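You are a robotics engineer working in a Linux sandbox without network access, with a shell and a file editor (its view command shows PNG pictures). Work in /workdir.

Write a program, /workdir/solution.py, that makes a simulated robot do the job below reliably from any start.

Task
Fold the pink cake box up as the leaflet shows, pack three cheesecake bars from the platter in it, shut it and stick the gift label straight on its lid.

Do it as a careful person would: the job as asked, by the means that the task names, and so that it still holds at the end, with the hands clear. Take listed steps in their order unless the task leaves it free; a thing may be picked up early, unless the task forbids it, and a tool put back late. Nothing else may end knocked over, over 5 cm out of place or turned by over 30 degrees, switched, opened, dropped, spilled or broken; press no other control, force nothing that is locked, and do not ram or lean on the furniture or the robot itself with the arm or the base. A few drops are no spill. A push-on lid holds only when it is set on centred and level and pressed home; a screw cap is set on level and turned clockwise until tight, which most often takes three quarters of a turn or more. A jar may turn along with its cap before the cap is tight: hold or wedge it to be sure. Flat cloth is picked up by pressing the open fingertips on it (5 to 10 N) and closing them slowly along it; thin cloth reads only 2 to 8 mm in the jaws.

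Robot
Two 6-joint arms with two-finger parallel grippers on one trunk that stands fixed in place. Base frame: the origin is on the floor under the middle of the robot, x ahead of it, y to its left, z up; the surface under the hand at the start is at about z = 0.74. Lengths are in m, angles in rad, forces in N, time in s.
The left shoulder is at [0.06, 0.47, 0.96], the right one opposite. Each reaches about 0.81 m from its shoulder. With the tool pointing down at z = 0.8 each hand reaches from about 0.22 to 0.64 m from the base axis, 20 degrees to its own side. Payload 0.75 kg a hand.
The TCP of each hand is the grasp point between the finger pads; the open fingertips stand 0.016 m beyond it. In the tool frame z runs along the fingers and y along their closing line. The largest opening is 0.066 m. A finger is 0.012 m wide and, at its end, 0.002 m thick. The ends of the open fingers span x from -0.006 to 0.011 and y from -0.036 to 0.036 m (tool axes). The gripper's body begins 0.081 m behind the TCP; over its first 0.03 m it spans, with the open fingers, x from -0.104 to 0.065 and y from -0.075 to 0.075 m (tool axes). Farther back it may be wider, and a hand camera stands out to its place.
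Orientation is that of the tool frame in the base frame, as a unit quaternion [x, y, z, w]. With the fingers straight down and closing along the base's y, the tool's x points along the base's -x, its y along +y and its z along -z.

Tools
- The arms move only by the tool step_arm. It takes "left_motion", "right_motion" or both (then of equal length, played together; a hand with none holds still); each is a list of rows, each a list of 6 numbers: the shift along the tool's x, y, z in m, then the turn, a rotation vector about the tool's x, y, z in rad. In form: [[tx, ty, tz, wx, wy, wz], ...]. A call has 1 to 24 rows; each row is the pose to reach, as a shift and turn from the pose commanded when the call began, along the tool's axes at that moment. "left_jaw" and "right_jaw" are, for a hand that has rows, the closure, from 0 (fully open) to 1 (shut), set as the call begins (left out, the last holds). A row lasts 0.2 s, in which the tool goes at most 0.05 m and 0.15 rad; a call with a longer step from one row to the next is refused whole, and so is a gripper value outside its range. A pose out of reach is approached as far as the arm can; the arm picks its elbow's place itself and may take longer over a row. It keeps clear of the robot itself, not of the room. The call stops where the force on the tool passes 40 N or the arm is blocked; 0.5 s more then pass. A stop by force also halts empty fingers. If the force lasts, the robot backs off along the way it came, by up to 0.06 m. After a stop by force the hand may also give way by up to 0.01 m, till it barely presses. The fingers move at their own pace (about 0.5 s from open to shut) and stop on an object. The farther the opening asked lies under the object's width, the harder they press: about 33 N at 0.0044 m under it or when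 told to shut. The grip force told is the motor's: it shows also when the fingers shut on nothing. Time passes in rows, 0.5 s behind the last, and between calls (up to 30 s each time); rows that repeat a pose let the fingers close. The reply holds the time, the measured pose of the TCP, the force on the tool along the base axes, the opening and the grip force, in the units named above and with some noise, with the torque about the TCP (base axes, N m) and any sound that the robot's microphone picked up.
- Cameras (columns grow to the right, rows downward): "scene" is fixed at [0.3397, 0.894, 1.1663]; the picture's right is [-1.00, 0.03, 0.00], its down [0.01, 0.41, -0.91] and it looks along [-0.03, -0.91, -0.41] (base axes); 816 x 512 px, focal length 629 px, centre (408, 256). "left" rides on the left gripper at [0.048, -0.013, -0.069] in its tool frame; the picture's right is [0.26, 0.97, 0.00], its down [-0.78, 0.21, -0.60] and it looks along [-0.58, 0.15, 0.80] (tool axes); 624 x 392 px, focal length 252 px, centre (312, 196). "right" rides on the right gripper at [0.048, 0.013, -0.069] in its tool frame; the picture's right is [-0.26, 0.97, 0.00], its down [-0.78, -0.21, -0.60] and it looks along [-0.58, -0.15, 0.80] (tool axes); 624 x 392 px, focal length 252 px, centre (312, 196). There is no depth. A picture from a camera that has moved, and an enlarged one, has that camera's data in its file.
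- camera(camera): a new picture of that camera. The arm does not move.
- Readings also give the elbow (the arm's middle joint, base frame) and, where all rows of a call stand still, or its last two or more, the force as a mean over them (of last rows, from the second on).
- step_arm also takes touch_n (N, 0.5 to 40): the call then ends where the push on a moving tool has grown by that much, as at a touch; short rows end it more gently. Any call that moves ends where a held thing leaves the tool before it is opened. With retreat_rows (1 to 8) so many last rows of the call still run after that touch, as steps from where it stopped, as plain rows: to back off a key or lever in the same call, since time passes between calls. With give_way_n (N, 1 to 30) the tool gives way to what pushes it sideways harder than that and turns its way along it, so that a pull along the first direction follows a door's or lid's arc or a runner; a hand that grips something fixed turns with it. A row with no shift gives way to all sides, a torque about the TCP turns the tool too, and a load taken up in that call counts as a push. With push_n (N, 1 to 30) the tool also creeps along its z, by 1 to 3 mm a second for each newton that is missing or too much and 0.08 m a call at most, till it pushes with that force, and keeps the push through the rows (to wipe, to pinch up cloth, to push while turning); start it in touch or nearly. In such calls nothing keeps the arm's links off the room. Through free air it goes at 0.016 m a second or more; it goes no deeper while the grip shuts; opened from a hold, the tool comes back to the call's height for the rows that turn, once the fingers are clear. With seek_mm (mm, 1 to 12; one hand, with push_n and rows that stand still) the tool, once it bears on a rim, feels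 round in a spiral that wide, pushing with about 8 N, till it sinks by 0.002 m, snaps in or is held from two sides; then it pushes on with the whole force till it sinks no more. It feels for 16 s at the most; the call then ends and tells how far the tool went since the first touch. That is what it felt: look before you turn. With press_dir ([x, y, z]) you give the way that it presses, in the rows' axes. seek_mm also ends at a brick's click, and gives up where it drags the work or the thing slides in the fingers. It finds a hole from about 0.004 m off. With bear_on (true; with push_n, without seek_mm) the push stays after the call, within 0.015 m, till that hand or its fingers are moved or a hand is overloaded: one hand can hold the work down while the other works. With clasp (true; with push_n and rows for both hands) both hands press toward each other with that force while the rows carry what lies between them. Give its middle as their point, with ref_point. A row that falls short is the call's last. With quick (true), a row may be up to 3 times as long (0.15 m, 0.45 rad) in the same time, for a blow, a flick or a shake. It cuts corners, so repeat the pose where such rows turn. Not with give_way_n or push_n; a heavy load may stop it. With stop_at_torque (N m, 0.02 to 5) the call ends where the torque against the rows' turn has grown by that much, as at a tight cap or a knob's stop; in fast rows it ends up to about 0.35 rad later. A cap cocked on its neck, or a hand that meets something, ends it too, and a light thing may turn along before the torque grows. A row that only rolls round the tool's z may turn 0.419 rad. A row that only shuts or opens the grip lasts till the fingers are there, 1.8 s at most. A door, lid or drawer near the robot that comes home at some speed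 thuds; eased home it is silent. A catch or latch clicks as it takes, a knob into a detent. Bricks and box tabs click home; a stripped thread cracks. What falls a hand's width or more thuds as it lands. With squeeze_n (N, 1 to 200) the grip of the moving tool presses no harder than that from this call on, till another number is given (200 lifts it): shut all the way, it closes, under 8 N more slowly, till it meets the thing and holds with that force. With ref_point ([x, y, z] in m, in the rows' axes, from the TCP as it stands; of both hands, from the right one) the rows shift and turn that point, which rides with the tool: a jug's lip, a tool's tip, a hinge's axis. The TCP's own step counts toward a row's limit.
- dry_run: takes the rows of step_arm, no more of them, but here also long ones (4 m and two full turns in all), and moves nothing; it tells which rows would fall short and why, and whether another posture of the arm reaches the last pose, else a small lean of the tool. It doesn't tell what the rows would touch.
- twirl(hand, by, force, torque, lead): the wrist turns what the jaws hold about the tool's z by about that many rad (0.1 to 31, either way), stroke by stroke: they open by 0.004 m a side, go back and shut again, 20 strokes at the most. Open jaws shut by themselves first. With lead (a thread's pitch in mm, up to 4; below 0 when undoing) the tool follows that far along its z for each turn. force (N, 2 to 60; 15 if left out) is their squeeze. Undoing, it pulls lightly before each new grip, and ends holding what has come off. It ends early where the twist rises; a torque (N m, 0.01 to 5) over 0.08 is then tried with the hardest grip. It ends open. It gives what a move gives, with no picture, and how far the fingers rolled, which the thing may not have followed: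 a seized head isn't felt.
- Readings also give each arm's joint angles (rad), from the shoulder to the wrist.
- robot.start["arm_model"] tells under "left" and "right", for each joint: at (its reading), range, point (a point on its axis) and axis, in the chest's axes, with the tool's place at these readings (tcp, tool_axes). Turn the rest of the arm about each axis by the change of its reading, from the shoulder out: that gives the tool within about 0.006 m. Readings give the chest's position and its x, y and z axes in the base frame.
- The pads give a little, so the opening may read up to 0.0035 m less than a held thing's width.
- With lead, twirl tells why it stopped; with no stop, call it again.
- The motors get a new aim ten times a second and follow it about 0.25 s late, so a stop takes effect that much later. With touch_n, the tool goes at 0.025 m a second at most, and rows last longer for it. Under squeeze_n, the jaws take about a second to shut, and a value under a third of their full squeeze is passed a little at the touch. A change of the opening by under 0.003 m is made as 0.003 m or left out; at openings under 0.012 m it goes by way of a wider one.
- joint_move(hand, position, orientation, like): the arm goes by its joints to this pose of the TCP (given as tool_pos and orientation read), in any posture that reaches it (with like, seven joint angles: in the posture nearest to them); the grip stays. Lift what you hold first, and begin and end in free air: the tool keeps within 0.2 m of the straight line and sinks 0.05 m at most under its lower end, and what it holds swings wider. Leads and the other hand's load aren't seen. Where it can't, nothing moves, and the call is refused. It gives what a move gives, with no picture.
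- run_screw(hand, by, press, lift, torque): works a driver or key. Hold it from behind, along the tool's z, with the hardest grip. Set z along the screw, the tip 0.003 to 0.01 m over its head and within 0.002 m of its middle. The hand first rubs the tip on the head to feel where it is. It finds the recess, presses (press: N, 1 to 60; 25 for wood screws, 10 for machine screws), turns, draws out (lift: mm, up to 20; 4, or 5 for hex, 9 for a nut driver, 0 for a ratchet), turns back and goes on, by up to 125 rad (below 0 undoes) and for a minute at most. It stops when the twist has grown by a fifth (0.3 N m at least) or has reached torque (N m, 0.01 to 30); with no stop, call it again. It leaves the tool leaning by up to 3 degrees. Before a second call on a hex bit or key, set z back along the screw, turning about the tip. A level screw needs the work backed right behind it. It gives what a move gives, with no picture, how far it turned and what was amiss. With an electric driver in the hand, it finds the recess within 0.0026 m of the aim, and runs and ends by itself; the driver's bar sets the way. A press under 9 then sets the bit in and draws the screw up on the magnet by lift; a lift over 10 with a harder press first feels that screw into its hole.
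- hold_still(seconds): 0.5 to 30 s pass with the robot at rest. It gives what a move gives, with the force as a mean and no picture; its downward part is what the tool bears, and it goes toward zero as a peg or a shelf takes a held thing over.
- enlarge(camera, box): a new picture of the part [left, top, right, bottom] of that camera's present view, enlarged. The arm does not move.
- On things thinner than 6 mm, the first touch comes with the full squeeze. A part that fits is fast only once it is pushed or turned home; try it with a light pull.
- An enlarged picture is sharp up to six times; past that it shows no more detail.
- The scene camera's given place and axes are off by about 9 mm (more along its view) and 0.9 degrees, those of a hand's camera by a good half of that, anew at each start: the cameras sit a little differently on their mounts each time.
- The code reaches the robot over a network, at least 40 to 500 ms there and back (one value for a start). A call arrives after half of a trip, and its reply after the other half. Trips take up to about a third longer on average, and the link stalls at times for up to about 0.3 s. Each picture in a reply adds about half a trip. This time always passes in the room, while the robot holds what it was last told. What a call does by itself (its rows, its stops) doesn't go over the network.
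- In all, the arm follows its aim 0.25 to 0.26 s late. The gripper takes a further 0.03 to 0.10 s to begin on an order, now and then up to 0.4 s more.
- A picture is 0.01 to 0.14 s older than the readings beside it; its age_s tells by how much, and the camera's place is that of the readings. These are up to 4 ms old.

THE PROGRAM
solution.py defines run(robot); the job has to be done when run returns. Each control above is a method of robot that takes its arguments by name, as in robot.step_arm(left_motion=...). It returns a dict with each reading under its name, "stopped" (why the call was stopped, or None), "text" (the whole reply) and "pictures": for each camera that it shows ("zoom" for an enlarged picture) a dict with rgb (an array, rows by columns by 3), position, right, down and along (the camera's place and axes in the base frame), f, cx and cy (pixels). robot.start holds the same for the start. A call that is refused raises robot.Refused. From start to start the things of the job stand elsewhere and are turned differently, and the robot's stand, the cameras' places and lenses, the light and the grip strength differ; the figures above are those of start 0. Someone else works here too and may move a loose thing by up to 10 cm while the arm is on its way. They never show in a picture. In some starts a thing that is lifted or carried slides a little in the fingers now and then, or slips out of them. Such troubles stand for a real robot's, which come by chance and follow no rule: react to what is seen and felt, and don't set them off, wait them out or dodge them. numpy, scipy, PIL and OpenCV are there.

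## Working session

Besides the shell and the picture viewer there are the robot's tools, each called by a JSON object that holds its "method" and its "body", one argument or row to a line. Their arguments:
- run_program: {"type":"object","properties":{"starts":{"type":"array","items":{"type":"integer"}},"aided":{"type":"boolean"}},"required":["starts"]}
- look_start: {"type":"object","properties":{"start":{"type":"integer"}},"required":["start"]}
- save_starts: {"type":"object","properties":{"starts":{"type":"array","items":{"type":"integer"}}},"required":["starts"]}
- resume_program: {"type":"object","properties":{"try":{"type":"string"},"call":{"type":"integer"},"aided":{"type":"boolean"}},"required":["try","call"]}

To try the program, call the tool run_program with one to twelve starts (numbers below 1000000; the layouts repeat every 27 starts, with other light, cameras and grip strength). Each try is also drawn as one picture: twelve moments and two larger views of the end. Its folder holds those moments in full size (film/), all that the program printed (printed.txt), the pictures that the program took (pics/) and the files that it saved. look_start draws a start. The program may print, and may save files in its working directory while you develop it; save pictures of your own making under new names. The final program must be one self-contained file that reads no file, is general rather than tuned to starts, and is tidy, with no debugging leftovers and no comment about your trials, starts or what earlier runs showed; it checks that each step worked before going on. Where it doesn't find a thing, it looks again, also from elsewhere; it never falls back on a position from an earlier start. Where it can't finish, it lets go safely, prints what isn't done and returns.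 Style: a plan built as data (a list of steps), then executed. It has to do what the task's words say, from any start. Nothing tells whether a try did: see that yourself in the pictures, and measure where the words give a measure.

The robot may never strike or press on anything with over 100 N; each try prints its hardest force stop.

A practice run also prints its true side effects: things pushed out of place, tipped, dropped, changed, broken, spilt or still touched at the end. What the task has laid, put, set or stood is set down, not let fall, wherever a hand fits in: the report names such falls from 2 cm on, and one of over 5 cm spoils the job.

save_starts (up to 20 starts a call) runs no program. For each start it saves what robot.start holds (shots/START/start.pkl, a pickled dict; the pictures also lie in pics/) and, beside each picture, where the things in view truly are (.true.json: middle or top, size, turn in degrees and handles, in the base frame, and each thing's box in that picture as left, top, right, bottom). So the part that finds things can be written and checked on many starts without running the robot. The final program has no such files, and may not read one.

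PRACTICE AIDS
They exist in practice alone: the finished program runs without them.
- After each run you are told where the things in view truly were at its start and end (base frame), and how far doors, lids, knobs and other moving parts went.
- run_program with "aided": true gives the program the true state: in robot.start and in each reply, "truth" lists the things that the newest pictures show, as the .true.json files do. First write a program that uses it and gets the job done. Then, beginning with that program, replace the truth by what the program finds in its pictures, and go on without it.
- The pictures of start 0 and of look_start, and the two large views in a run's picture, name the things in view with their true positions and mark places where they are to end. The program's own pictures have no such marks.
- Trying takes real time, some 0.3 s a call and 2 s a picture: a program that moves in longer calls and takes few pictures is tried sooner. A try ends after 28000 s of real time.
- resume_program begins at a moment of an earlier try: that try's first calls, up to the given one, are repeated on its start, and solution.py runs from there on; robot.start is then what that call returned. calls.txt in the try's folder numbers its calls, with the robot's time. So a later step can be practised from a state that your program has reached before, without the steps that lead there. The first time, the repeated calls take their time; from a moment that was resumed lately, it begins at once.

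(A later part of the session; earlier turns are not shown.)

```bash
cd /workdir; ls runs | tail -15; wc -l src/*.py; cat src/h_job.py
```

```text
097_start93
098_start93
099_start93
100_start111
100_start112
100_start113
100_start114
100_start116
100_start117
100_start118
100_start121
100_start28
100_start56
100_start92
100_start93
   133 src/a_kin.py
   208 src/b_arm.py
   130 src/c_model.py
   234 src/d_sight.py
   120 src/dev.py
   104 src/e_things.py
   423 src/exp.py
   100 src/f_room.py
   243 src/g_bench.py
   465 src/h_job.py
    86 src/i_plan.py
  2246 total


class Job(Bench):
    """The skills. Each begins and ends with the hands free; s is -1 for the left side and 1 for the right."""

    def __init__(self, api):
        super().__init__(api)
        self.beyond = dict.fromkeys(SIDE, 0.0)  # how far above a side wall's upper crease its top is pinched, mm
        self.latched = dict.fromkeys(SIDE, 0)  # how often a side wall was pressed home; with a click it counts twice
        self.labelled = False

    def rock(self, arm, hinge, out, length, mount, start, top):
        """Raise a panel from one angle to another: stand one finger on its crease, draw the other against its
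        edge, and tip the hand. A panel that is already raised may also ride up that finger."""
        bot, press = self.bot, 22
        upright = self.on(1, (*hinge, CARD), (0, 0), mount)
        out = self.way(*out)
        axis = np.cross(out, UP)

        def tipped(pivot, angle, width=None):
            R = turn(axis * np.radians(angle)) @ upright[:3, :3]
            return straddle(pose(pivot - R @ TIP, R), out, (width or arm.width / MM) + 2)

        foot = apply(upright, TIP) + (length * cosd(min(start, 30)) - 63) * MM * out
        bot.swing(arm, raised(tipped(foot, -2, 66), 60), jaw=66)
        self.glance(arm)
        bot.settle(arm, raised(tipped(foot, -2, 66), 8))
        bot.go(arm, tipped(foot, -2, 66))
        bot.go(arm, arm.goal, arm.goal, push=-press * UP)
        bot.go(arm, *[arm.goal] * 6, jaw=0 if start < 8 else 38, squeeze_n=12)
        if arm.width < 0.045 and start < 8:
            raise Trouble('the finger slid over the edge of the card')
        pivot, angle = np.r_[apply(straddle(arm.pose, -out, arm.width / MM + 2), TIP)[:2], foot[2]], 0
        for _ in range(4):
            ridden = 0 if start < 8 else np.degrees(np.arccos(min(arm.width / MM / length, cosd(start))))
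            more = np.clip(min(top - ridden, 50) - angle, 0, 14)
            if more > 2:
                path = arm.within_reach([tipped(pivot, angle + t * more) for t in np.linspace(0, 1, 4)])
                bot.go(arm, *path, push=-0.7 * press * UP)
                angle += more * (len(path) - 1) / 3
        bot.wait(3)
        bot.go(arm, tipped(pivot, 0.75 * angle), tipped(pivot, 0.5 * angle))
        bot.go(arm, raised(arm.goal, 3), arm.goal, arm.goal, push=0, jaw=66, squeeze_n=200)
        bot.go(arm, pose(0.06 * (UP + 0.2 * out)) @ arm.goal)

    def rock_front(self):
        self.rock(self.bot.left, (-58, -56.5), (0, -1), 63, (1, 0), self.box.angles['front'], 80)

    def rock_side(self, s):
        self.rock(self.hands(s)[0], (s * 163.2, -10), (s, 0), 61, (0, -1), self.box.angles[f'{SIDE[s]} inner'], 45)

    def flap(self, s, panel, angles, x, y, slant, off=0):
        """A hand that reaches in from the side to pinch a panel at a point, with the box folded to these angles."""
        R = axes((-s * cosd(slant), -sind(slant), 0), (s * sind(slant), -cosd(slant), 0))
        return self.box.folded(angles).frames()[panel] @ pose(np.array([s * x, y, CARD / 2 + off]) * MM - R @ TIP, R)

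    def back_ear(self, s, angle, wall, off=0):
        ear = f'{SIDE[s]} back ear'
        return self.flap(s, ear, {ear: angle, 'back': wall}, 107, 92.5, 36, off)

    def seesaw(self):
        """Press the raised front wall down so that the rest of the blank rises, and pinch the left back ear."""
        bot, (left, right), front = self.bot, self.bot.arms, self.box.angles['front']
        tilted = lambda tilt: about(apply(self.box.frame, [0, -56.5 * MM, 0]), self.way(1, 0), tilt)
        finger = lambda y, z: self.on(1, (30, y, z), (20, 27), (-1, 0))
        y, z, ear = -56.5 - 45 * cosd(front), 45 * sind(front), self.back_ear(-1, 20, 0)
        bot.swing(left, raised(drawn_back(tilted(25) @ ear, 90), 110), True)
        bot.go(left, raised(drawn_back(tilted(25) @ ear, 80), 40), jaw=66)
        bot.swing(right, finger(y - 3, z + 48), jaw=0)
        self.glance(right)
        bot.go(right, finger(y, z + 10))
        bot.go(right, finger(y / 3 - 68, 0.75 * z), finger(-102, 5), step=0.008, push=-6 * UP)
        views = [self.view('left'), self.view('scene')]
        tilt = max(range(50), key=lambda tilt: sum(
            view.overlap(apply(tilted(tilt), self.box.folded({'front': tilt}).edges()[0])) for view in views))
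        if tilt < 9:
            raise Trouble('the blank did not rise')
        grip = tilted(max(tilt, 20)) @ ear
        bot.settle(left, drawn_back(grip, 60))
        bot.go(left, grip, step=0.015)
        self.pinch(left)
        bot.go(right, self.on(1, (30, -100, 50), (20, 5), (-1, 0)), self.on(1, (200, -70, 150), (20, 5), (-1, 0)), push=0)

    def fold_back_wall(self):
        """Swing the back wall far over by its ear and press it farther, since it springs back by a third.
        Were it to lean back, its ears would stand too high for the side walls to latch over them."""
        bot, (left, right) = self.bot, self.bot.arms
        ear = lambda wall: self.back_ear(-1, np.clip((90 - wall) / 2, -22, 28), wall)
        finger = lambda *tip: self.on(1, tip, (12, 10), (1, 0))
        behind = lambda wall: finger(45, 56.5 + 50 * cosd(wall), 3 + 50 * sind(wall))
        if self.box.angles['back'] < 30:
            self.seesaw()
            bot.go(left, ear(45), step=0.01)
            start = 60
        else:
            start = self.box.angles['back']
            self.take_back_ear(-1)
        bot.go(left, *map(ear, np.linspace(start, 140, 9)), push=-6 * UP, step=0.01)
        bot.swing(right, finger(200, 40, 120), jaw=0)
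        bot.go(right, finger(60, 40, 90))
        bot.settle(right, raised(behind(136), 15))
        bot.go(right, behind(136), behind(140))
        bot.go(left, left.goal, left.goal, jaw=36, push=0)
        bot.go(right, behind(148), behind(155), behind(161), step=0.005, push=-14 * UP)
        bot.wait(6)
        bot.go(right, behind(147), behind(138), step=0.005, push=-3 * UP)
        bot.go(left, *[left.goal] * 5, jaw=0, push=-4 * UP)
        bot.go(right, raised(behind(138), 20), finger(60, 40, 90), finger(220, 0, 140), push=0)
        bot.go(left, ear(130), ear(120), ear(108), self.back_ear(-1, -3, 92), push=-3 * UP)
        bot.go(left, left.goal, left.goal, jaw=30, push=0)
        bot.go(left, raised(drawn_back(left.goal, 70), 20))

    def take_back_ear(self, s):
        """Come at an ear from the front, where there is room, so that the far finger draws it on; gives its angle."""
        bot, arm, angle = self.bot, self.hands(s)[0], self.box.angles[f'{SIDE[s]} back ear']
        grip = self.back_ear(s, max(angle, 40), self.box.angles['back'])
        astride = self.back_ear(s, max(angle, 40), self.box.angles['back'], min(0, 18 - 51 * sind(40 - angle)))
        bot.swing(arm, raised(drawn_back(astride, 90), 70), True)
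        bot.settle(arm, drawn_back(astride, 60), jaw=66 if angle < 30 else 40)
        bot.go(arm, drawn_back(astride, 4), grip, step=0.012)
        bot.go(arm, grip, jaw=24)
        self.pinch(arm)
        return max(angle, 40)

    def turn_ear(self, arm, ear, start, top):
        """Turn a pinched ear so far over that it springs back to square, and open the jaws there."""
        self.bot.go(arm, *arm.within_reach([ear(angle) for angle in (*np.linspace(start, 135, 10), *range(138, top + 1, 3))]))
        self.bot.wait(8)
        self.bot.go(arm, ear(130), ear(120), ear(107), ear(94))
        self.bot.go(arm, arm.goal, arm.goal, jaw=24)

    def fold_back_ear(self, s):
        bot, (arm, other) = self.bot, self.hands(s)
        ear = lambda angle: self.back_ear(s, angle, 90)
        self.hold(other, self.handle(-s), 22)
        self.turn_ear(arm, ear, self.take_back_ear(s), 144)
        bot.go(arm, raised(drawn_back(ear(88), 30), 20), raised(drawn_back(ear(85), 70), 50))
        self.park(s)
        self.let_go(other, 120)

    def fold_front_wall(self):
        """Push the front wall far over with a fingertip."""
        bot, (left, right) = self.bot, self.bot.arms
        finger = lambda y, z, lean: self.on(1, (35, y, z), (-15, lean), (0, -1))
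        arc = lambda angle, radius, lean: finger(-56.5 - radius * cosd(angle), 1 + radius * sind(angle), lean)
        self.hold(right, self.on(1, (145, 0, 3), (18, 0), (1, 0)), 25)
        bot.swing(left, finger(-125, 100, 5), jaw=0)
        bot.go(left, finger(-124, 16, 5))
        bot.go(left, arc(25, 58, 5), arc(40, 52, 0), arc(55, 50, -5), arc(70, 50, -10),
               *[arc(angle, 52, -12) for angle in range(85, 161, 15)], step=0.008, push=-4 * UP)
        bot.wait(12)
        bot.go(left, *[arc(angle, 52, -12) for angle in (130, 110, 90, 70)], arc(65, 60, -10), arc(75, 110, -10), step=0.015, push=0)
        self.park(-1)
        self.let_go(right, 120)

    def fold_front_ear(self, s):
        """Pinch an ear from above and turn it. At the end the box swivels the other way, which spares the wrist."""
        bot, (arm, other) = self.bot, self.hands(s)
        start = max(self.box.angles[f'{SIDE[s]} front ear'], 0)

        def ear(angle):
            swivel = about(apply(self.handle(-s), TIP), UP, -s * max(0, angle - 120) / 4)
            return swivel @ self.on(s, (90 + 34 * cosd(angle), -57.5 + 34 * sind(angle), 42), (0, 0), (-cosd(angle), -sind(angle)))

        self.hold(other, self.handle(-s), 22)
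        bot.swing(arm, raised(ear(start), 58), jaw=36)
        bot.settle(arm, raised(ear(start), 33))
        bot.go(arm, ear(start))
        self.pinch(arm)
        self.turn_ear(arm, ear, start, 150)
        bot.go(arm, raised(ear(90), 68))
        self.park(s)
        self.let_go(other, 120)

    def across(self, s, x, y, z, lean, width=0):
        """A hand whose jaws open across a side wall, with its outer fingertip at a point."""
        return straddle(self.on(s, (x, y, z), lean), self.way(-s, 0), width)

    def hold_floor(self, s):
        self.hold(self.hands(s)[0], self.on(s, (50, -22, 3), (4, 0), (1, 0)), 24, high=110)

    def crease_side(self, s):
        """Swing a side wall up by its raised end, then pinch it at its top and bend that over."""
        bot, (arm, other) = self.bot, self.hands(s)
        finger = lambda x, z, width: self.across(s, x, -8, z, (0, 0), width)

        def wall(angle, lean, radius=63.1, beyond=None):
            beyond = self.beyond[s] if beyond is None else beyond
            return self.across(s, 93.2 + radius * cosd(angle) + beyond * sind(lean), -8,
                               CARD / 2 + radius * sind(angle) + beyond * cosd(lean), (lean, 0))

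        self.hold_floor(-s)
        if self.box.angles[f'{SIDE[s]} outer'] < 25:
            bot.swing(arm, finger(230, 90, 40), jaw=40)
            bot.settle(arm, finger(230, 8, 40))
            bot.go(arm, *[finger(x, z, 40) for x, z in ((219, 9), (211, 22), (199, 34), (183, 42), (170, 42))], step=0.008)
            bot.go(arm, *[finger(166, 42, 0)] * 5, jaw=0, squeeze_n=200)
            bot.go(arm, *[wall(angle, 0, 70, 40) for angle in range(10, 91, 10)], step=0.012)
            bot.wait(3)
            bot.go(arm, wall(70, 10, 70, 40), wall(55, 15, 70, 40))
            bot.go(arm, arm.goal, arm.goal, jaw=56)
        else:  # pinched too low the top stayed straight, too high the next crease bent instead
            self.beyond[s] += 3 if self.box.angles[f'{SIDE[s]} top'] < 9 else -3
            bot.swing(arm, wall(48, 15, 70, 90), jaw=56)
        bot.settle(arm, wall(48, 15))
        bot.insist(arm, wall(56, 15), wall(68, 15), jaw=20, along=self.way(s * cosd(68), 0) + UP * sind(68), most=4, within=0.7)
        self.pinch(arm)
        bot.go(arm, wall(60, 0), wall(55, -10), wall(45, -20), wall(35, -28), wall(25, -28), step=0.008, push=0)
        bot.wait(4)
        bot.go(arm, wall(36, -22), wall(44, -15))
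        bot.go(arm, arm.goal, arm.goal, jaw=30)
        bot.go(arm, wall(44, -15, beyond=80))
        self.park(s)
        self.let_go(other, 110)

    def latch_side(self, s):
        """Roll a side wall over the ears between the jaws, squeeze it, and press its tabs into the floor."""
        bot, (arm, other), inward = self.bot, self.hands(s), self.way(-s, 0)
        finger = lambda x, z, lean, width: self.across(s, x, -22, z, (lean, max(0, 8 - lean / 2)), width)
        self.hold_floor(-s)
        bot.heard = ''
        bot.swing(arm, finger(240, 110, 30, 64), True, jaw=64)
        bot.settle(arm, finger(205, 56, 33, 64))
        bot.go(arm, finger(150, 46, 33, 64), finger(125, 42, 33, 64), step=0.008, push=2 * inward)
        bot.go(arm, finger(110, 44, 33, 64), step=0.008)
        bot.go(arm, finger(110, 46, 35, 50))
        bot.go(arm, arm.goal, jaw=50)
        for z, lean in ((48, 35), (46, 26), (43, 18), (39, 10)):
            bot.insist(arm, finger(97, z, lean, 50), along=inward, step=0.005)
        for width, z in ((41, 39), (35, 28), (31, 18), (22, 19)):
            bot.go(arm, finger(96, z, 2, width), step=0.005)
            bot.insist(arm, arm.goal, arm.goal, jaw=width, along=inward)
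        self.folds.update({f'{SIDE[s]} outer': 51, f'{SIDE[s]} top': 45, f'{SIDE[s]} inner': 58})  # should it spring back
        bot.go(arm, finger(90.3, 21, 1, 0), jaw=8, push=0, step=0.003)  # a firm grip would crush the top before they are in
        self.check_jaws(arm, 6, 13)
        bot.go(arm, finger(90.3, 9, 1, 0), step=0.002)
        bot.go(arm, finger(90.3, -12, 1, 0), jaw=0, squeeze_n=22, step=0.002)
        bot.go(arm, finger(90.3, self.where(arm)[2] - 4, 2, 0))
        bot.go(arm, arm.goal, jaw=30, squeeze_n=200)
        bot.go(arm, raised(arm.goal, 80))
        self.park(s)
        top = self.on(s, (87.5, -8, 67), (3, -8), (1, 0))
        self.hover(arm, top)
        for force in (0, 12, 24):
            bot.go(arm, top, top, push=-force * UP)
        self.let_go(arm, 40)
        self.park(s)
        self.let_go(other, 110)
        self.latched[s] += 1 + ('click' in bot.heard)

    def bars_packed(self):
        """How many bars lie in the box, from the width of the red that the hands' cameras see there."""
        spots = apply(self.box.frame, plane(slice(-84, 85, 2), slice(-54, 55, 2), 28) * MM)
        red = np.max([sample(view.red, view.project(spots)) for view in self.views[1:]], axis=0)
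        return round(2 * (red.mean(1) > 0.25).sum() / BAR[1])

    def pack(self, x):
        """Take the nearest bar by its sides and set it down in the box."""
        bot, left = self.bot, self.bot.left
        grip = lambda bar, z: bar @ pose([0, -8 * MM, TABLE + z * MM - bar[2, 3]], axes((0, sind(10), -cosd(10)), (0, 1, 0))) @ pose(-TIP)
        inside = lambda x, y, z: grip(self.box.frame @ pose(np.array([x, y, 0]) * MM), 10 + z)
        check_hold = lambda: self.check_jaws(left, BAR[1] - 6, BAR[1] + 6)

        def awkwardness(bar):
            q, miss = left.chain.posture(grip(bar, 15))
            return 1000 * miss + 9 * (abs(q[5]) > 2.7) + q[5]

        if x == 0:
            self.make_way()
        bar = min(self.seek_bars(self.box, 3 - self.bars_packed()), key=lambda bar: norm(bar[:2, 3] - self.box.place[:2]))
        bot.swing(left, grip(min((bar @ flat(0, 0, 0, yaw) for yaw in (90, -90)), key=awkwardness), 100), jaw=66)
        bot.settle(left, raised(left.goal, -10))
        bar = self.find_again(left, BAR_PATTERN, bar, 'bar')
        bar = min((bar @ flat(0, 0, 0, yaw) for yaw in (90, -90)), key=lambda bar: norm(grip(bar, 90) - left.goal))
        bot.settle(left, grip(bar, 50))
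        bot.go(left, grip(bar, 15), step=0.015)
        bot.go(left, *[left.goal] * 4, jaw=0, squeeze_n=4.5)
        try:
            check_hold()
            bot.go(left, grip(bar, 30), step=0.008)
            check_hold()
            beside = self.box.frame @ pose([-0.27, -0.01, 0])
            roll = np.degrees(left.chain.posture(inside(-270, -10, 45))[0][5] - left.q[5])
            sweep = roll + wrap(yaw_of(beside) - yaw_of(bar) - roll)
            bot.go(left, grip(bar, 55), step=0.015)
            bot.go(left, *[grip(flat(*blend(bar, beside, t)[:3, 3], yaw_of(bar) + t * sweep), 55) for t in np.linspace(0, 1, 7)[1:]])
            check_hold()
            bot.go(left, inside(-170, -10, 80), step=0.02)
            if self.has_moved(left):
                self.look(sides=(1,))
            bot.settle(left, inside(x, 2, 80), step=0.02)
            bot.settle(left, inside(x, 3, 35), step=0.015)
            bot.go(left, inside(x, 3, 1), step=0.008)
        except (Trouble, bot.api.Refused):
            if left.width > 0.02:
                bot.go(left, raised(left.goal, 12 - (left.tip[2] - TABLE) / MM), step=0.008, touch_n=8)
            raise
        bot.go(left, left.goal, left.goal, jaw=46, squeeze_n=200)
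        bot.go(left, inside(x, 3, 30), inside(x, -5, 90), inside(-120, -30, 110), step=0.015)

    def find_again(self, arm, pattern, frame, name):
        """A thing's frame as the hand that is about to take it sees it."""
        for found in find(self.view(arm.name), pattern._replace(least=0.55), frame, 25, range(-10, 11, 5)):
            return found
        raise Trouble(f'the {name} has been moved')

    def make_way(self):
        """Open the jaws between two bars to slide them apart."""
        bot, left = self.bot, self.bot.left
        between = self.on(1, (0, -8, 12), (0, -10))
        self.hover(left, raised(between, 18), 100)
        bot.go(left, between, step=0.008)
        for width in (15, 26, 36):
            bot.go(left, left.goal, left.goal, jaw=width)
        bot.go(left, raised(between, 85), self.on(1, (-120, -35, 120), (0, -10)))

    def fold_tuck(self):
        bot, (left, right) = self.bot, self.bot.arms
        tuck = lambda angle: self.flap(1, 'tuck', {'tuck': angle}, 60, 264, 20)
        start = self.box.angles['tuck']
        self.hold(left, self.handle(-1), 22)
        bot.swing(right, drawn_back(tuck(start), 90), True, jaw=40)
        bot.settle(right, drawn_back(tuck(start), 50))
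        bot.go(right, tuck(start), step=0.015)
        self.pinch(right)
        bot.go(right, *map(tuck, np.linspace(start, 120, 9)))
        bot.go(right, tuck(100), tuck(80), tuck(72))
        bot.go(right, right.goal, jaw=30)
        bot.go(right, drawn_back(tuck(72), 90))
        self.park(1)
        self.let_go(left, 40)

    def fold_wing(self, s):
        """A wing has to be turned some way before it can be squeezed against the lid."""
        (self.turn_wing if self.box.angles[f'{SIDE[s]} wing'] < 42 else self.squeeze_wing)(s)

    def turn_wing(self, s):
        bot, (arm, other), name = self.bot, self.hands(s), f'{SIDE[s]} wing'
        wing = lambda angle: self.flap(s, name, {name: angle}, 115, 182, 20)
        start = self.box.angles[name]
        self.hold(other, self.handle(-s), 24)
        bot.swing(arm, drawn_back(wing(0), 90), True, jaw=40)
        bot.settle(arm, drawn_back(wing(start), 45))
        bot.go(arm, wing(start), step=0.015)
        self.pinch(arm)
        bot.go(arm, *map(wing, np.linspace(start, 108, 7)))
        bot.wait(5)
        bot.go(arm, wing(85), wing(63))
        bot.go(arm, arm.goal, jaw=30)
        bot.go(arm, drawn_back(wing(63), 50), drawn_back(wing(35), 70))
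        self.park(s)
        self.let_go(other, 40)

    def squeeze_wing(self, s):
        """With the front wall clamped, push the wing on with one finger and squeeze it toward the other, behind the lid."""
        bot, (arm, other), inward = self.bot, self.hands(s), self.way(-s, 0)
        clamp = lambda x, y, z: self.on(-s, (x, y, z), (10, 0), (1, 0))
        astride = lambda x, width, behind: self.flap(s, 'lid', {}, x, 180, 22, width / 2 - behind)
        bot.swing(other, clamp(70, -85, 100), jaw=30)
        self.glance(other)
        bot.settle(other, clamp(35, -56.5, 78))
        bot.go(other, clamp(35, -56.5, 42), step=0.015)
        self.pinch(other)
        bot.go(other, other.goal, push=-24 * UP)
        bot.swing(arm, astride(190, 37, 12), True, jaw=37)
        bot.settle(arm, astride(150, 37, 12))
        bot.go(arm, astride(110, 37, 12), astride(82, 37, 12), step=0.01, push=3 * inward)
        bot.insist(arm, astride(66, 37, 12), along=inward, step=0.01, within=2)
        bot.insist(arm, astride(52, 37, 10), along=inward, step=0.01, within=2)
        bot.go(arm, *[astride(50, 22, 3)] * 16, jaw=7, squeeze_n=15, push=0)
        bot.go(arm, astride(50, 30, 4), jaw=30, squeeze_n=200)
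        bot.go(arm, astride(56, 40, 5), jaw=42)
        bot.go(arm, astride(70, 44, 5), astride(100, 44, 5), astride(150, 44, 5), step=0.008)
        self.park(s)
        bot.go(other, other.goal, push=0)
        bot.go(other, other.goal, jaw=30)
        bot.go(other, clamp(35, -56.5, 76), clamp(70, -85, 100))

    def shut(self):
        """Bend the tuck with one finger, lower the lid with both between the jaws, and press it home."""
        bot, (left, right), backward = self.bot, self.bot.arms, self.way(0, 1)
        finger = lambda y, z, lean: self.on(1, (35, y, z), (15, lean), (-1, 0))
        start, bent = self.box.angles['lid'], self.box.angles['tuck']
        steep = np.clip(start, 0, 35)

        def on_tuck(lid, tuck, width):
            frame = Box(0, 0, 0, {'back': 90, 'lid': lid, 'tuck': tuck}).frames()['tuck']
            return straddle(finger(*(apply(frame, [0, 264 * MM, 0]) - TABLE * UP)[1:] / MM, -max(steep, lid - 35)), backward, width)

        self.hold(left, self.handle(-1), 18)
        bot.swing(right, raised(on_tuck(start, bent, 52), 40), jaw=52)
        bot.settle(right, raised(on_tuck(start, bent, 52), 18))
        start = min(start, 45)
        bot.go(right, on_tuck(start, max(bent, 90), 52), on_tuck(start, 117, 52), step=0.008, push=-5 * UP)
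        for lid, tuck, width in ((8, 122, 42), (16, 128, 35), (24, 135, 30)):
            bot.go(right, on_tuck(max(lid, start), tuck, width), jaw=width, step=0.006, push=-2 * backward - 4 * UP)
        for lid in (35, 45, 55, 65, 73):
            bot.go(right, on_tuck(max(lid, start), 135, 30), step=0.006, push=-backward - 2 * UP)
            if norm(right.tip - apply(right.goal, TIP)) > 0.028:
                raise Trouble('the lid is caught')
        _, y, z = apply(inv(self.box.frame) @ straddle(right.pose, backward, 30), TIP) / MM
        for drop, lean, width in ((2, -26, 39), (4, -15, 52), (5, 0, 60)):
            bot.go(right, straddle(finger(y, z - drop, lean), -backward, width), jaw=width, push=-4 * UP)
        bot.go(right, finger(-42, 66, 0), step=0.005)
        bot.go(right, right.goal, right.goal, push=-12 * UP)
        self.let_go(right, 50)
        self.park(1)
        self.let_go(left)

    def peel_label(self):
        """Turn up the end of the label that stands out from its feeder with one finger, pinch it and peel it off."""
        bot, right = self.bot, self.bot.right
        label = self.seek_label()
        for down in np.linspace(np.interp(label[0, 3], (0.3, 0.4), (78, 50)), 78, 8):  # steeper near the robot's stand
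            postures = [right.chain.posture(on_label(label, y, z, down))[0] for y, z in ((-80, 60), (-30, 0), (0, 110))]
            if all(q[4] > 0.33 and abs(q[5]) < 2.3 for q in postures):
                break
        width = min(21 / cosd(down), 66)
        depth = 0.65 * width * cosd(down)
        under = lambda y, z=-depth: straddle(on_label(label, y, z, down), label[:3, 1], width)
        bot.swing(right, raised(drawn_back(under(-45), 50), 50), jaw=width)
        bot.settle(right, drawn_back(under(-45), 70))
        label = self.find_again(right, LABEL_PATTERN, label, 'label')
        bot.settle(right, drawn_back(under(-53), 25))
        bot.settle(right, under(-53), step=0.01)
        bot.insist(right, under(-40), along=label[:3, 1], most=1.5, within=2, step=0.005)
        bot.go(right, under(-37, 1), step=0.004, push=0)
        bot.settle(right, on_label(label, -15 - 15 * cosd(down), 15 * sind(down), down), jaw=26)
        bot.go(right, *[right.goal] * 4, jaw=0, squeeze_n=200)
        bot.go(right, *[on_label(label, y, z, down) for y, z in ((-16, 40), (-5, 70), (0, 110))], step=0.005)

    def label_over_lid(self, pattern, frame):
        """How the label lies off a frame, as the left hand sees it from above."""
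        self.bot.swing(self.bot.left, self.on(1, (-30, 20, 190), (-30, 0), (-1, 0)), jaw=66)
        for _, label in peaks(self.view('left'), pattern._replace(least=0.5), frame, 26, range(-20, 21), 1):
            return inv(frame) @ label
        raise Trouble('the label is not over the lid')

    def stick_label(self):
        """Lay the label on the lid, far end first, hold it down while the right hand lets go, and dab it on."""
        bot, (left, right) = self.bot, self.bot.arms
        self.peel_label()
        if self.has_moved(left):
            self.look(sides=(-1,))
        self.checked = True
        goal = self.box.frame @ pose(np.array([20, 0, 66]) * MM)
        hanging = goal @ pose([0, -0.017, 0.06], turn([-np.radians(32), 0, 0])) @ pose([0, 0.031, 0])
        bot.swing(right, on_label(goal, -20, 120, 25))
        bot.settle(right, on_label(goal, -17, 60, 25))
        aim = goal @ inv(self.label_over_lid(LABEL_PATTERN, hanging))
        bot.settle(right, on_label(aim, -17, 55, 25))
        bot.go(right, on_label(aim, -17, 38, 25), on_label(aim, -22, 22, 28), on_label(aim, -25, 9, 35), step=0.004)
        self.hold(left, self.on(1, (15, 25, 68), (-30, 0), (-1, 0)), 10)
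        bot.go(right, right.goal, right.goal, jaw=12)
        bot.go(right, on_label(aim, -40, 6, 35), on_label(goal, -62, 6, 35), step=0.004, push=self.way(0, -3))
        bot.go(right, on_label(goal, -62, 60, 40), push=0)
        self.park(1)
        self.let_go(left, 12)
        for y in (37, 7, -7, -22, -37):
            spot = self.on(1, (20, y, 66), (-10, 0), (-1, 0))
            bot.go(left, raised(spot, 12), spot, step=0.008)
            bot.go(left, spot, push=-6 * UP)
            bot.go(left, raised(spot, 12), push=0)
        bot.go(left, raised(left.goal, 70))
        self.labelled = abs(yaw_of(self.label_over_lid(STUCK_PATTERN, goal))) < 10
```

```bash
cd /workdir; cat src/i_plan.py; cat src/dev.py
```

```text
# Where a step wants the box: at best, and from and to (x, y, yaw); and points near it (mm) that the hands pass.
Need = namedtuple('Need', 'best low high hands')
FRONT_FREE = Need((0.365, 0.05, -95), (0.32, 0.035, -124), (0.372, 0.08, -88), [(-32, -188, 80), (-84, -188, 80), (141, -92, 40)])
SIDE_FREE = {s: Need((0.36, 0, -90), (0.315, -0.05, -96), (0.38, 0.04, -84), [(s * 262, -35, 40), (s * 262, 15, 40), (s * 275, -35, 80), (s * 275, 15, 80), (s * 215, 70, 80)]) for s in SIDE}
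SEESAW = Need((0.35, 0.035, -90), (0.325, -0.04, -92), (0.365, 0.04, -80), [(-200, 100, 40), (-240, 60, 40), (-250, 150, 60)])
BESIDE = {s: [(s * 245, 8, 40), (s * 235, -55, 40), (s * 282, -25, 65), (s * 255, -75, 65), (s * 225, 75, 75)] for s in SIDE}
LEFT_EAR = Need((0.348, 0.035, -94), (0.341, 0.005, -97), (0.356, 0.06, -93), BESIDE[-1])
RIGHT_EAR = Need((0.348, 0, -90), (0.34, -0.05, -90), (0.356, 0.02, -86), BESIDE[1])
UPRIGHT = Need((0.348, 0, -90), (0.336, -0.03, -92), (0.364, 0.03, -88), [(0, 0, 0)])
FRONT_EARS = {s: UPRIGHT._replace(low=(0.336, -0.03, -91 - s), high=(0.364, 0.03, -89 - s)) for s in SIDE}
SHUT = Need((0.41, 0.02, -90), (0.39, 0.012, -95), (0.42, 0.05, -85), [(0, 0, 0)])

# A step: its skill and where that wants the box, the angles that it should leave the creases at, the least angles
# that will do, and any other test of its result.
Step = namedtuple('Step', 'title skill args need folds least test', defaults=({}, {}, lambda job: True))


def side_steps(s, n):
    return [Step(f'crease the {n} wall', Job.crease_side, (s,), UPRIGHT._replace(hands=SIDE_FREE[s].hands),
                 {f'{n} outer': 43, f'{n} top': 42, f'{n} inner': 22}, {f'{n} outer': 30, f'{n} top': 30}),
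            Step(f'latch the {n} wall', Job.latch_side, (s,), UPRIGHT,
                 {f'{n} {part}': 90 for part in ('outer', 'top', 'inner', 'front ear', 'back ear')}, {f'{n} outer': 80},
                 lambda job: job.latched[s] >= 2)]


PLAN = [
    Step('find the blank', Job.survey, (), None, test=lambda job: job.box is not None),
    Step('raise the front wall', Job.rock_front, (), FRONT_FREE, {'front': 27}, {'front': 18}),
    Step('raise the front wall more', Job.rock_front, (), FRONT_FREE, {'front': 46}, {'front': 38}),
    *[Step(f'raise the {n} end', Job.rock_side, (s,), SIDE_FREE[s], {f'{n} inner': 22}, {f'{n} inner': 15}) for s, n in SIDE.items()],
    Step('fold the back wall', Job.fold_back_wall, (), SEESAW, {'back': 92, 'left back ear': -10, 'right back ear': -20}, {'back': 80}),
    Step('fold the left back ear', Job.fold_back_ear, (-1,), LEFT_EAR, {'left back ear': 85}, {'left back ear': 70, 'lid': -45}),
    Step('fold the right back ear', Job.fold_back_ear, (1,), RIGHT_EAR, {'right back ear': 83}, {'right back ear': 65, 'lid': -45}),
    Step('fold the front wall', Job.fold_front_wall, (), UPRIGHT, {'front': 89, 'left front ear': -16, 'right front ear': -16}, {'front': 78}),
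    *[Step(f'fold the {n} front ear', Job.fold_front_ear, (s,), FRONT_EARS[s], {f'{n} front ear': 86}, {f'{n} front ear': 68})
      for s, n in SIDE.items()],
    *side_steps(-1, 'left'),
    *side_steps(1, 'right'),
    Step('pack the first bar', Job.pack, (-28,), UPRIGHT, test=lambda job: job.bars_packed() >= 1),
    Step('pack the second bar', Job.pack, (28,), UPRIGHT, test=lambda job: job.bars_packed() >= 2),
    Step('pack the third bar', Job.pack, (0,), UPRIGHT, test=lambda job: job.bars_packed() >= 3),
    Step('fold the tuck', Job.fold_tuck, (), UPRIGHT, {'tuck': 59}, {'tuck': 45}),
    *[Step(f'turn the {n} wing', Job.fold_wing, (s,), UPRIGHT, {f'{n} wing': 54}, {f'{n} wing': 42}) for s, n in SIDE.items()],
    *[Step(f'fold the {n} wing', Job.fold_wing, (s,), UPRIGHT, {f'{n} wing': 83}, {f'{n} wing': 70}) for s, n in SIDE.items()],
    Step('shut the lid', Job.shut, (), UPRIGHT, {'lid': 90, 'tuck': 90, 'left wing': 90, 'right wing': 90}, {'lid': 84}),
    Step('stick the label on', Job.stick_label, (), SHUT, test=lambda job: job.labelled),
]
TRIES = 4


def is_done(job, step):
    return step.test(job) and all(job.box.angles[name] >= angle for name, angle in step.least.items())


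def carry_out(job, step):
    """Try a step till its result is seen."""
    for _ in range(TRIES):
        if is_done(job, step):
            return
        try:
            if step.need:
                job.bring(step.need)
            step.skill(job, *step.args)
            smooth = True
        except (Trouble, job.bot.api.Refused) as trouble:
            print(f'{step.title}: {trouble}')
            job.withdraw()
            smooth = False
        if job.box:
            job.look(step.folds, step.least, smooth)
    if not is_done(job, step):
        raise Trouble(f'it did not work in {TRIES} tries')


def run(robot):
    job = Job(robot)
    for number, step in enumerate(PLAN):
        try:
            carry_out(job, step)
        except (Trouble, robot.Refused) as trouble:
            job.withdraw()
            print(f'{step.title}: {trouble}\nNot done:', ', '.join(step.title for step in PLAN[number:]))
            return
    print('The box is folded, packed, shut and labelled.')

# ---------------- dev harness
import pickle, os, glob, sys, time, traceback
np.set_printoptions(suppress=True, legacy='1.25', linewidth=200)
exec(open('/workdir/devcfg.py').read())
TR = {}; THINGS = {}; N = [0]; LOG = open('log.txt', 'w', buffering=1)
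def log(*a): print(*a, file=LOG)
def both(*a): print(*a)
def tname(n): return n[14:].replace(' wall top', ' top').replace(' wall', '').replace(' lid wing', ' wing').replace(' flap', '')
def soak(r):
    t = r.get('truth')
    if t is None: return
    t = t['things'] if isinstance(t, dict) else t
    THINGS['bars'] = [x for x in t if x['name'] == 'cheesecake bar'] or THINGS.get('bars')
    for x in t:
        THINGS[x['name']] = x
        if 'now' in x and x['name'].startswith('pink'): TR[tname(x['name'])] = x['now']
def where():
    f = sys._getframe(2); names = []
    while f and len(names) < 2:
        if f.f_code.co_name not in ('go', 'swing', 'settle', 'move', 'insist', 'aim', 'anchor', 'play', 'wait', '<lambda>', '<listcomp>', 'view', 'g'): names.append(f'{f.f_code.co_name}:{f.f_lineno}')
        f = f.f_back
    return '<'.join(names)
class Proxy:
    def __init__(s, r): s._r = r; s.start = r.start; s.Refused = r.Refused; soak(r.start); s.job = None; s.time = 0; s.pending = None
    def __getattr__(s, k):
        f = getattr(s._r, k)
        def g(**kw):
            N[0] += 1; r = f(**kw); soak(r); s.__dict__['last'] = r
            if 'time_s' in r: s.__dict__['time'] = r['time_s']
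            m = [l[:200] for l in r.get('text', '').split('\n') if l.strip() and not re.match('(left_|right_|chest |time_s|truth|picture|Picture|scene|left:|right:|left joints allow|right joints allow)', l)]
            j = s.job; o = ''
            if j and j.box and k in ('step_arm', 'hold_still'):
                for a in j.bot.arms:
                    if a.name + '_motion' in kw or k == 'hold_still' and a.push.any():
                        a.read(r); o += f' {a.name[0].upper()}{j.where(a).round(1)} F{(a.force @ j.box.frame[:3, :3]).round().astype(int)} w{a.width / MM:.1f}'
            log(f'  {N[0]} {k[:4]} {where()}{o}', *(m[:3] if k != 'camera' else [kw['camera']]))
            if PEEK and k in ('step_arm', 'hold_still') and any(p in where() for p in PEEK):
                N[0] += 1; soak(s._r.camera(camera='scene')); log('      ', state(1))
            return r
        return g
SHORT = lambda k: ''.join(w[0] for w in k.split()).upper() if k != 'lid' else 'lid'
def state(d=0):
    b = THINGS.get('pink cake box')
    return ' '.join(f'{SHORT(k)}={TR[k]:.{d}f}' for k in CREASES if abs(TR.get(k, 0)) > 1.5) + (f" | {b['centre'][0]:.3f} {b['centre'][1]:.3f} {b['yaw']:.0f} tilt {b['tilt']}" if b else '')
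def versus(box):
    b = THINGS.get('pink cake box')
    if not b: return ' '.join(f'{SHORT(k)}={v:.0f}' for k, v in box.angles.items() if abs(v) > 4) + f' | {box.place.round(3)}'
    d = (box.place - [*b['centre'][:2], b['yaw']]) * [1000, 1000, 1]; d[2] = wrap(d[2])
    return f'err {d.round(1)} ' + ' '.join(f'{SHORT(k)}{box.angles[k] - TR[k]:+.0f}' for k in CREASES if k in TR and abs(box.angles[k] - TR[k]) > 4)
LAST = {}
_measure = measure
def measure(*a, **k):
    r = _measure(*a, **k); LAST.setdefault('m', []).append('%.0f/%.2f' % (r[0], r[2])); return r
def spy(cls, name, after):
    f = getattr(cls, name)
    def g(self, *a, **k):
        t = time.process_time()
        try: r = None; r = f(self, *a, **k); return r
        finally: after(self, r, time.process_time() - t, *a)
    setattr(cls, name, g)
def saw(job, r, t, *a):
    log(f'LOOK {N[0]} {" ".join(LAST.pop("m", []))} cpu {t:.1f}', versus(job.box), '||', state())
    pickle.dump((job.box.place, job.box.angles, job.folds, a, dict(TR), THINGS.get('pink cake box'), {n: (c.errors(), c.white) for n, c in job.cameras.items()}, [a.q for a in job.bot.arms]), open(f'look{N[0]:04d}.pkl', 'wb'))
spy(Bench, 'look', saw)
spy(Bench, 'seek_label', lambda job, r, t: log('LABEL', r is not None and (r[:2, 3].round(3), round(yaw_of(r), 1)), [THINGS.get('gift label', {}).get(k) for k in ('centre', 'yaw')]))
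spy(Bench, 'seek_bars', lambda job, r, t, *a: log('BARS', r and [(b[:2, 3].round(3), round(yaw_of(b))) for b in r], [(b['centre'], b['yaw']) for b in THINGS.get('bars') or []]))
def overlid(job, r, t, *a):
    l = THINGS.get('gift label', {}); b = THINGS.get('pink cake box', {})
    if l: log('LABELBOX', (apply(inv(job.box.frame), l['centre']) / MM).round(1), round(l['yaw'] - job.box.place[2], 1))
    log('OVERLID', r is not None and (r[:3, 3].round(4), round(yaw_of(r), 1)), [l.get(k) for k in ('centre', 'yaw', 'tilt')], 'box', job.box.place.round(4), b.get('centre'), b.get('yaw'))
spy(Job, 'label_over_lid', overlid)
spy(Job, 'find_again', lambda job, r, t, *a: log('AGAIN', r is not None and (r[:3, 3].round(4), round(yaw_of(r), 1)), a[2][:3, 3].round(4), round(yaw_of(a[2]), 1)))
spy(Bench, 'note_height', lambda job, r, t, *a: log('LIFT', a[0].name, round(a[0].lift / MM, 1)))
spy(Room, 'note_leaflet', lambda room, r, t, f: log('LEAFLET', f[0, 3].round(3), round(yaw_of(f))))
spy(Room, 'station', lambda room, r, t, *a: r is not None and log('STATION', a[0].place.round(3), '->', r.round(3)))
spy(Room, 'grips', lambda room, r, t, *a: log('GRIPS', r[0][:, :2].round().tolist(), r[1], 'of', len(a[1])))
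def key(r): return '/workdir/ck/%.2f_%.4f_%.4f.pkl' % (r['time_s'], r['left_tool_pos'][0], r['right_tool_pos'][0])
class Pick(pickle.Pickler):
    def persistent_id(s, o):
        if isinstance(o, Proxy): return 'api'
        if isinstance(o, View): return 'view'
        if isinstance(o, type) and globals().get(o.__name__) is o and o.__module__ == Job.__module__: return 'class ' + o.__name__
def checkpoint(job, i):
    api = job.bot.api; job.bot.wait(0.5)
    Pick(open(key(api.last), 'wb')).dump((i, N[0], job, THINGS, TR))
    log(f'== call {N[0]} t={api.time:.0f} next {i}:{PLAN[i].title if i < len(PLAN) else "end"} | {state()}')
_print = print
def print(*a, **k):
    _print(*a, **k)
    if 'file' not in k: _print('PRINT', *a, file=LOG)
def run(robot):
    try: run_(robot)
    except Exception: log(traceback.format_exc()); print('CRASH', traceback.format_exc().strip().split(chr(10))[-1])
def run_(robot):
    api = Proxy(robot); first = 0; t0 = time.time()
    if robot.start['time_s'] > 0.2:
        num = lambda f: np.array(list(map(float, os.path.basename(f)[:-4].split('_'))))
        c = min(glob.glob('/workdir/ck/*.pkl'), key=lambda f: np.abs(num(f) - num(key(robot.start))) @ (1, 1000, 1000))
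        class U(pickle.Unpickler):
            def persistent_load(s, k): return api if k == 'api' else None if k == 'view' else globals()[k[6:]]
        first, N[0], job, th, tr = U(open(c, 'rb')).load(); log('resume', c, key(robot.start))
        THINGS.update(th); TR.update(tr); soak(robot.start); api.job = job
        for a in job.bot.arms: a.read(robot.start); a.__dict__.setdefault('anchored', True)
        job.look(); exec(HOOK, globals(), {'job': job})
    else:
        job = api.job = Job(api)
    for i, step in enumerate(PLAN):
        if i < first: continue
        if i > first: checkpoint(job, i)
        if i >= STOP or time.time() - t0 > LIMIT:
            exec(globals().get('AFTER', ''), globals(), {'job': job}); break
        try: carry_out(job, step)
        except (Trouble, robot.Refused) as e: both('FAILED', i, step.title, e); job.withdraw(); break
    else: i = len(PLAN); checkpoint(job, i)
    both(f'END step {i} t={api.time:.0f} real {time.time() - t0:.0f} |', state())
_state = state
def state(d=0):
    l = THINGS.get('gift label')
    return _state(d) + (f" || label {l['centre']} {l['yaw']} {l['tilt']}" if d and l else '')
```

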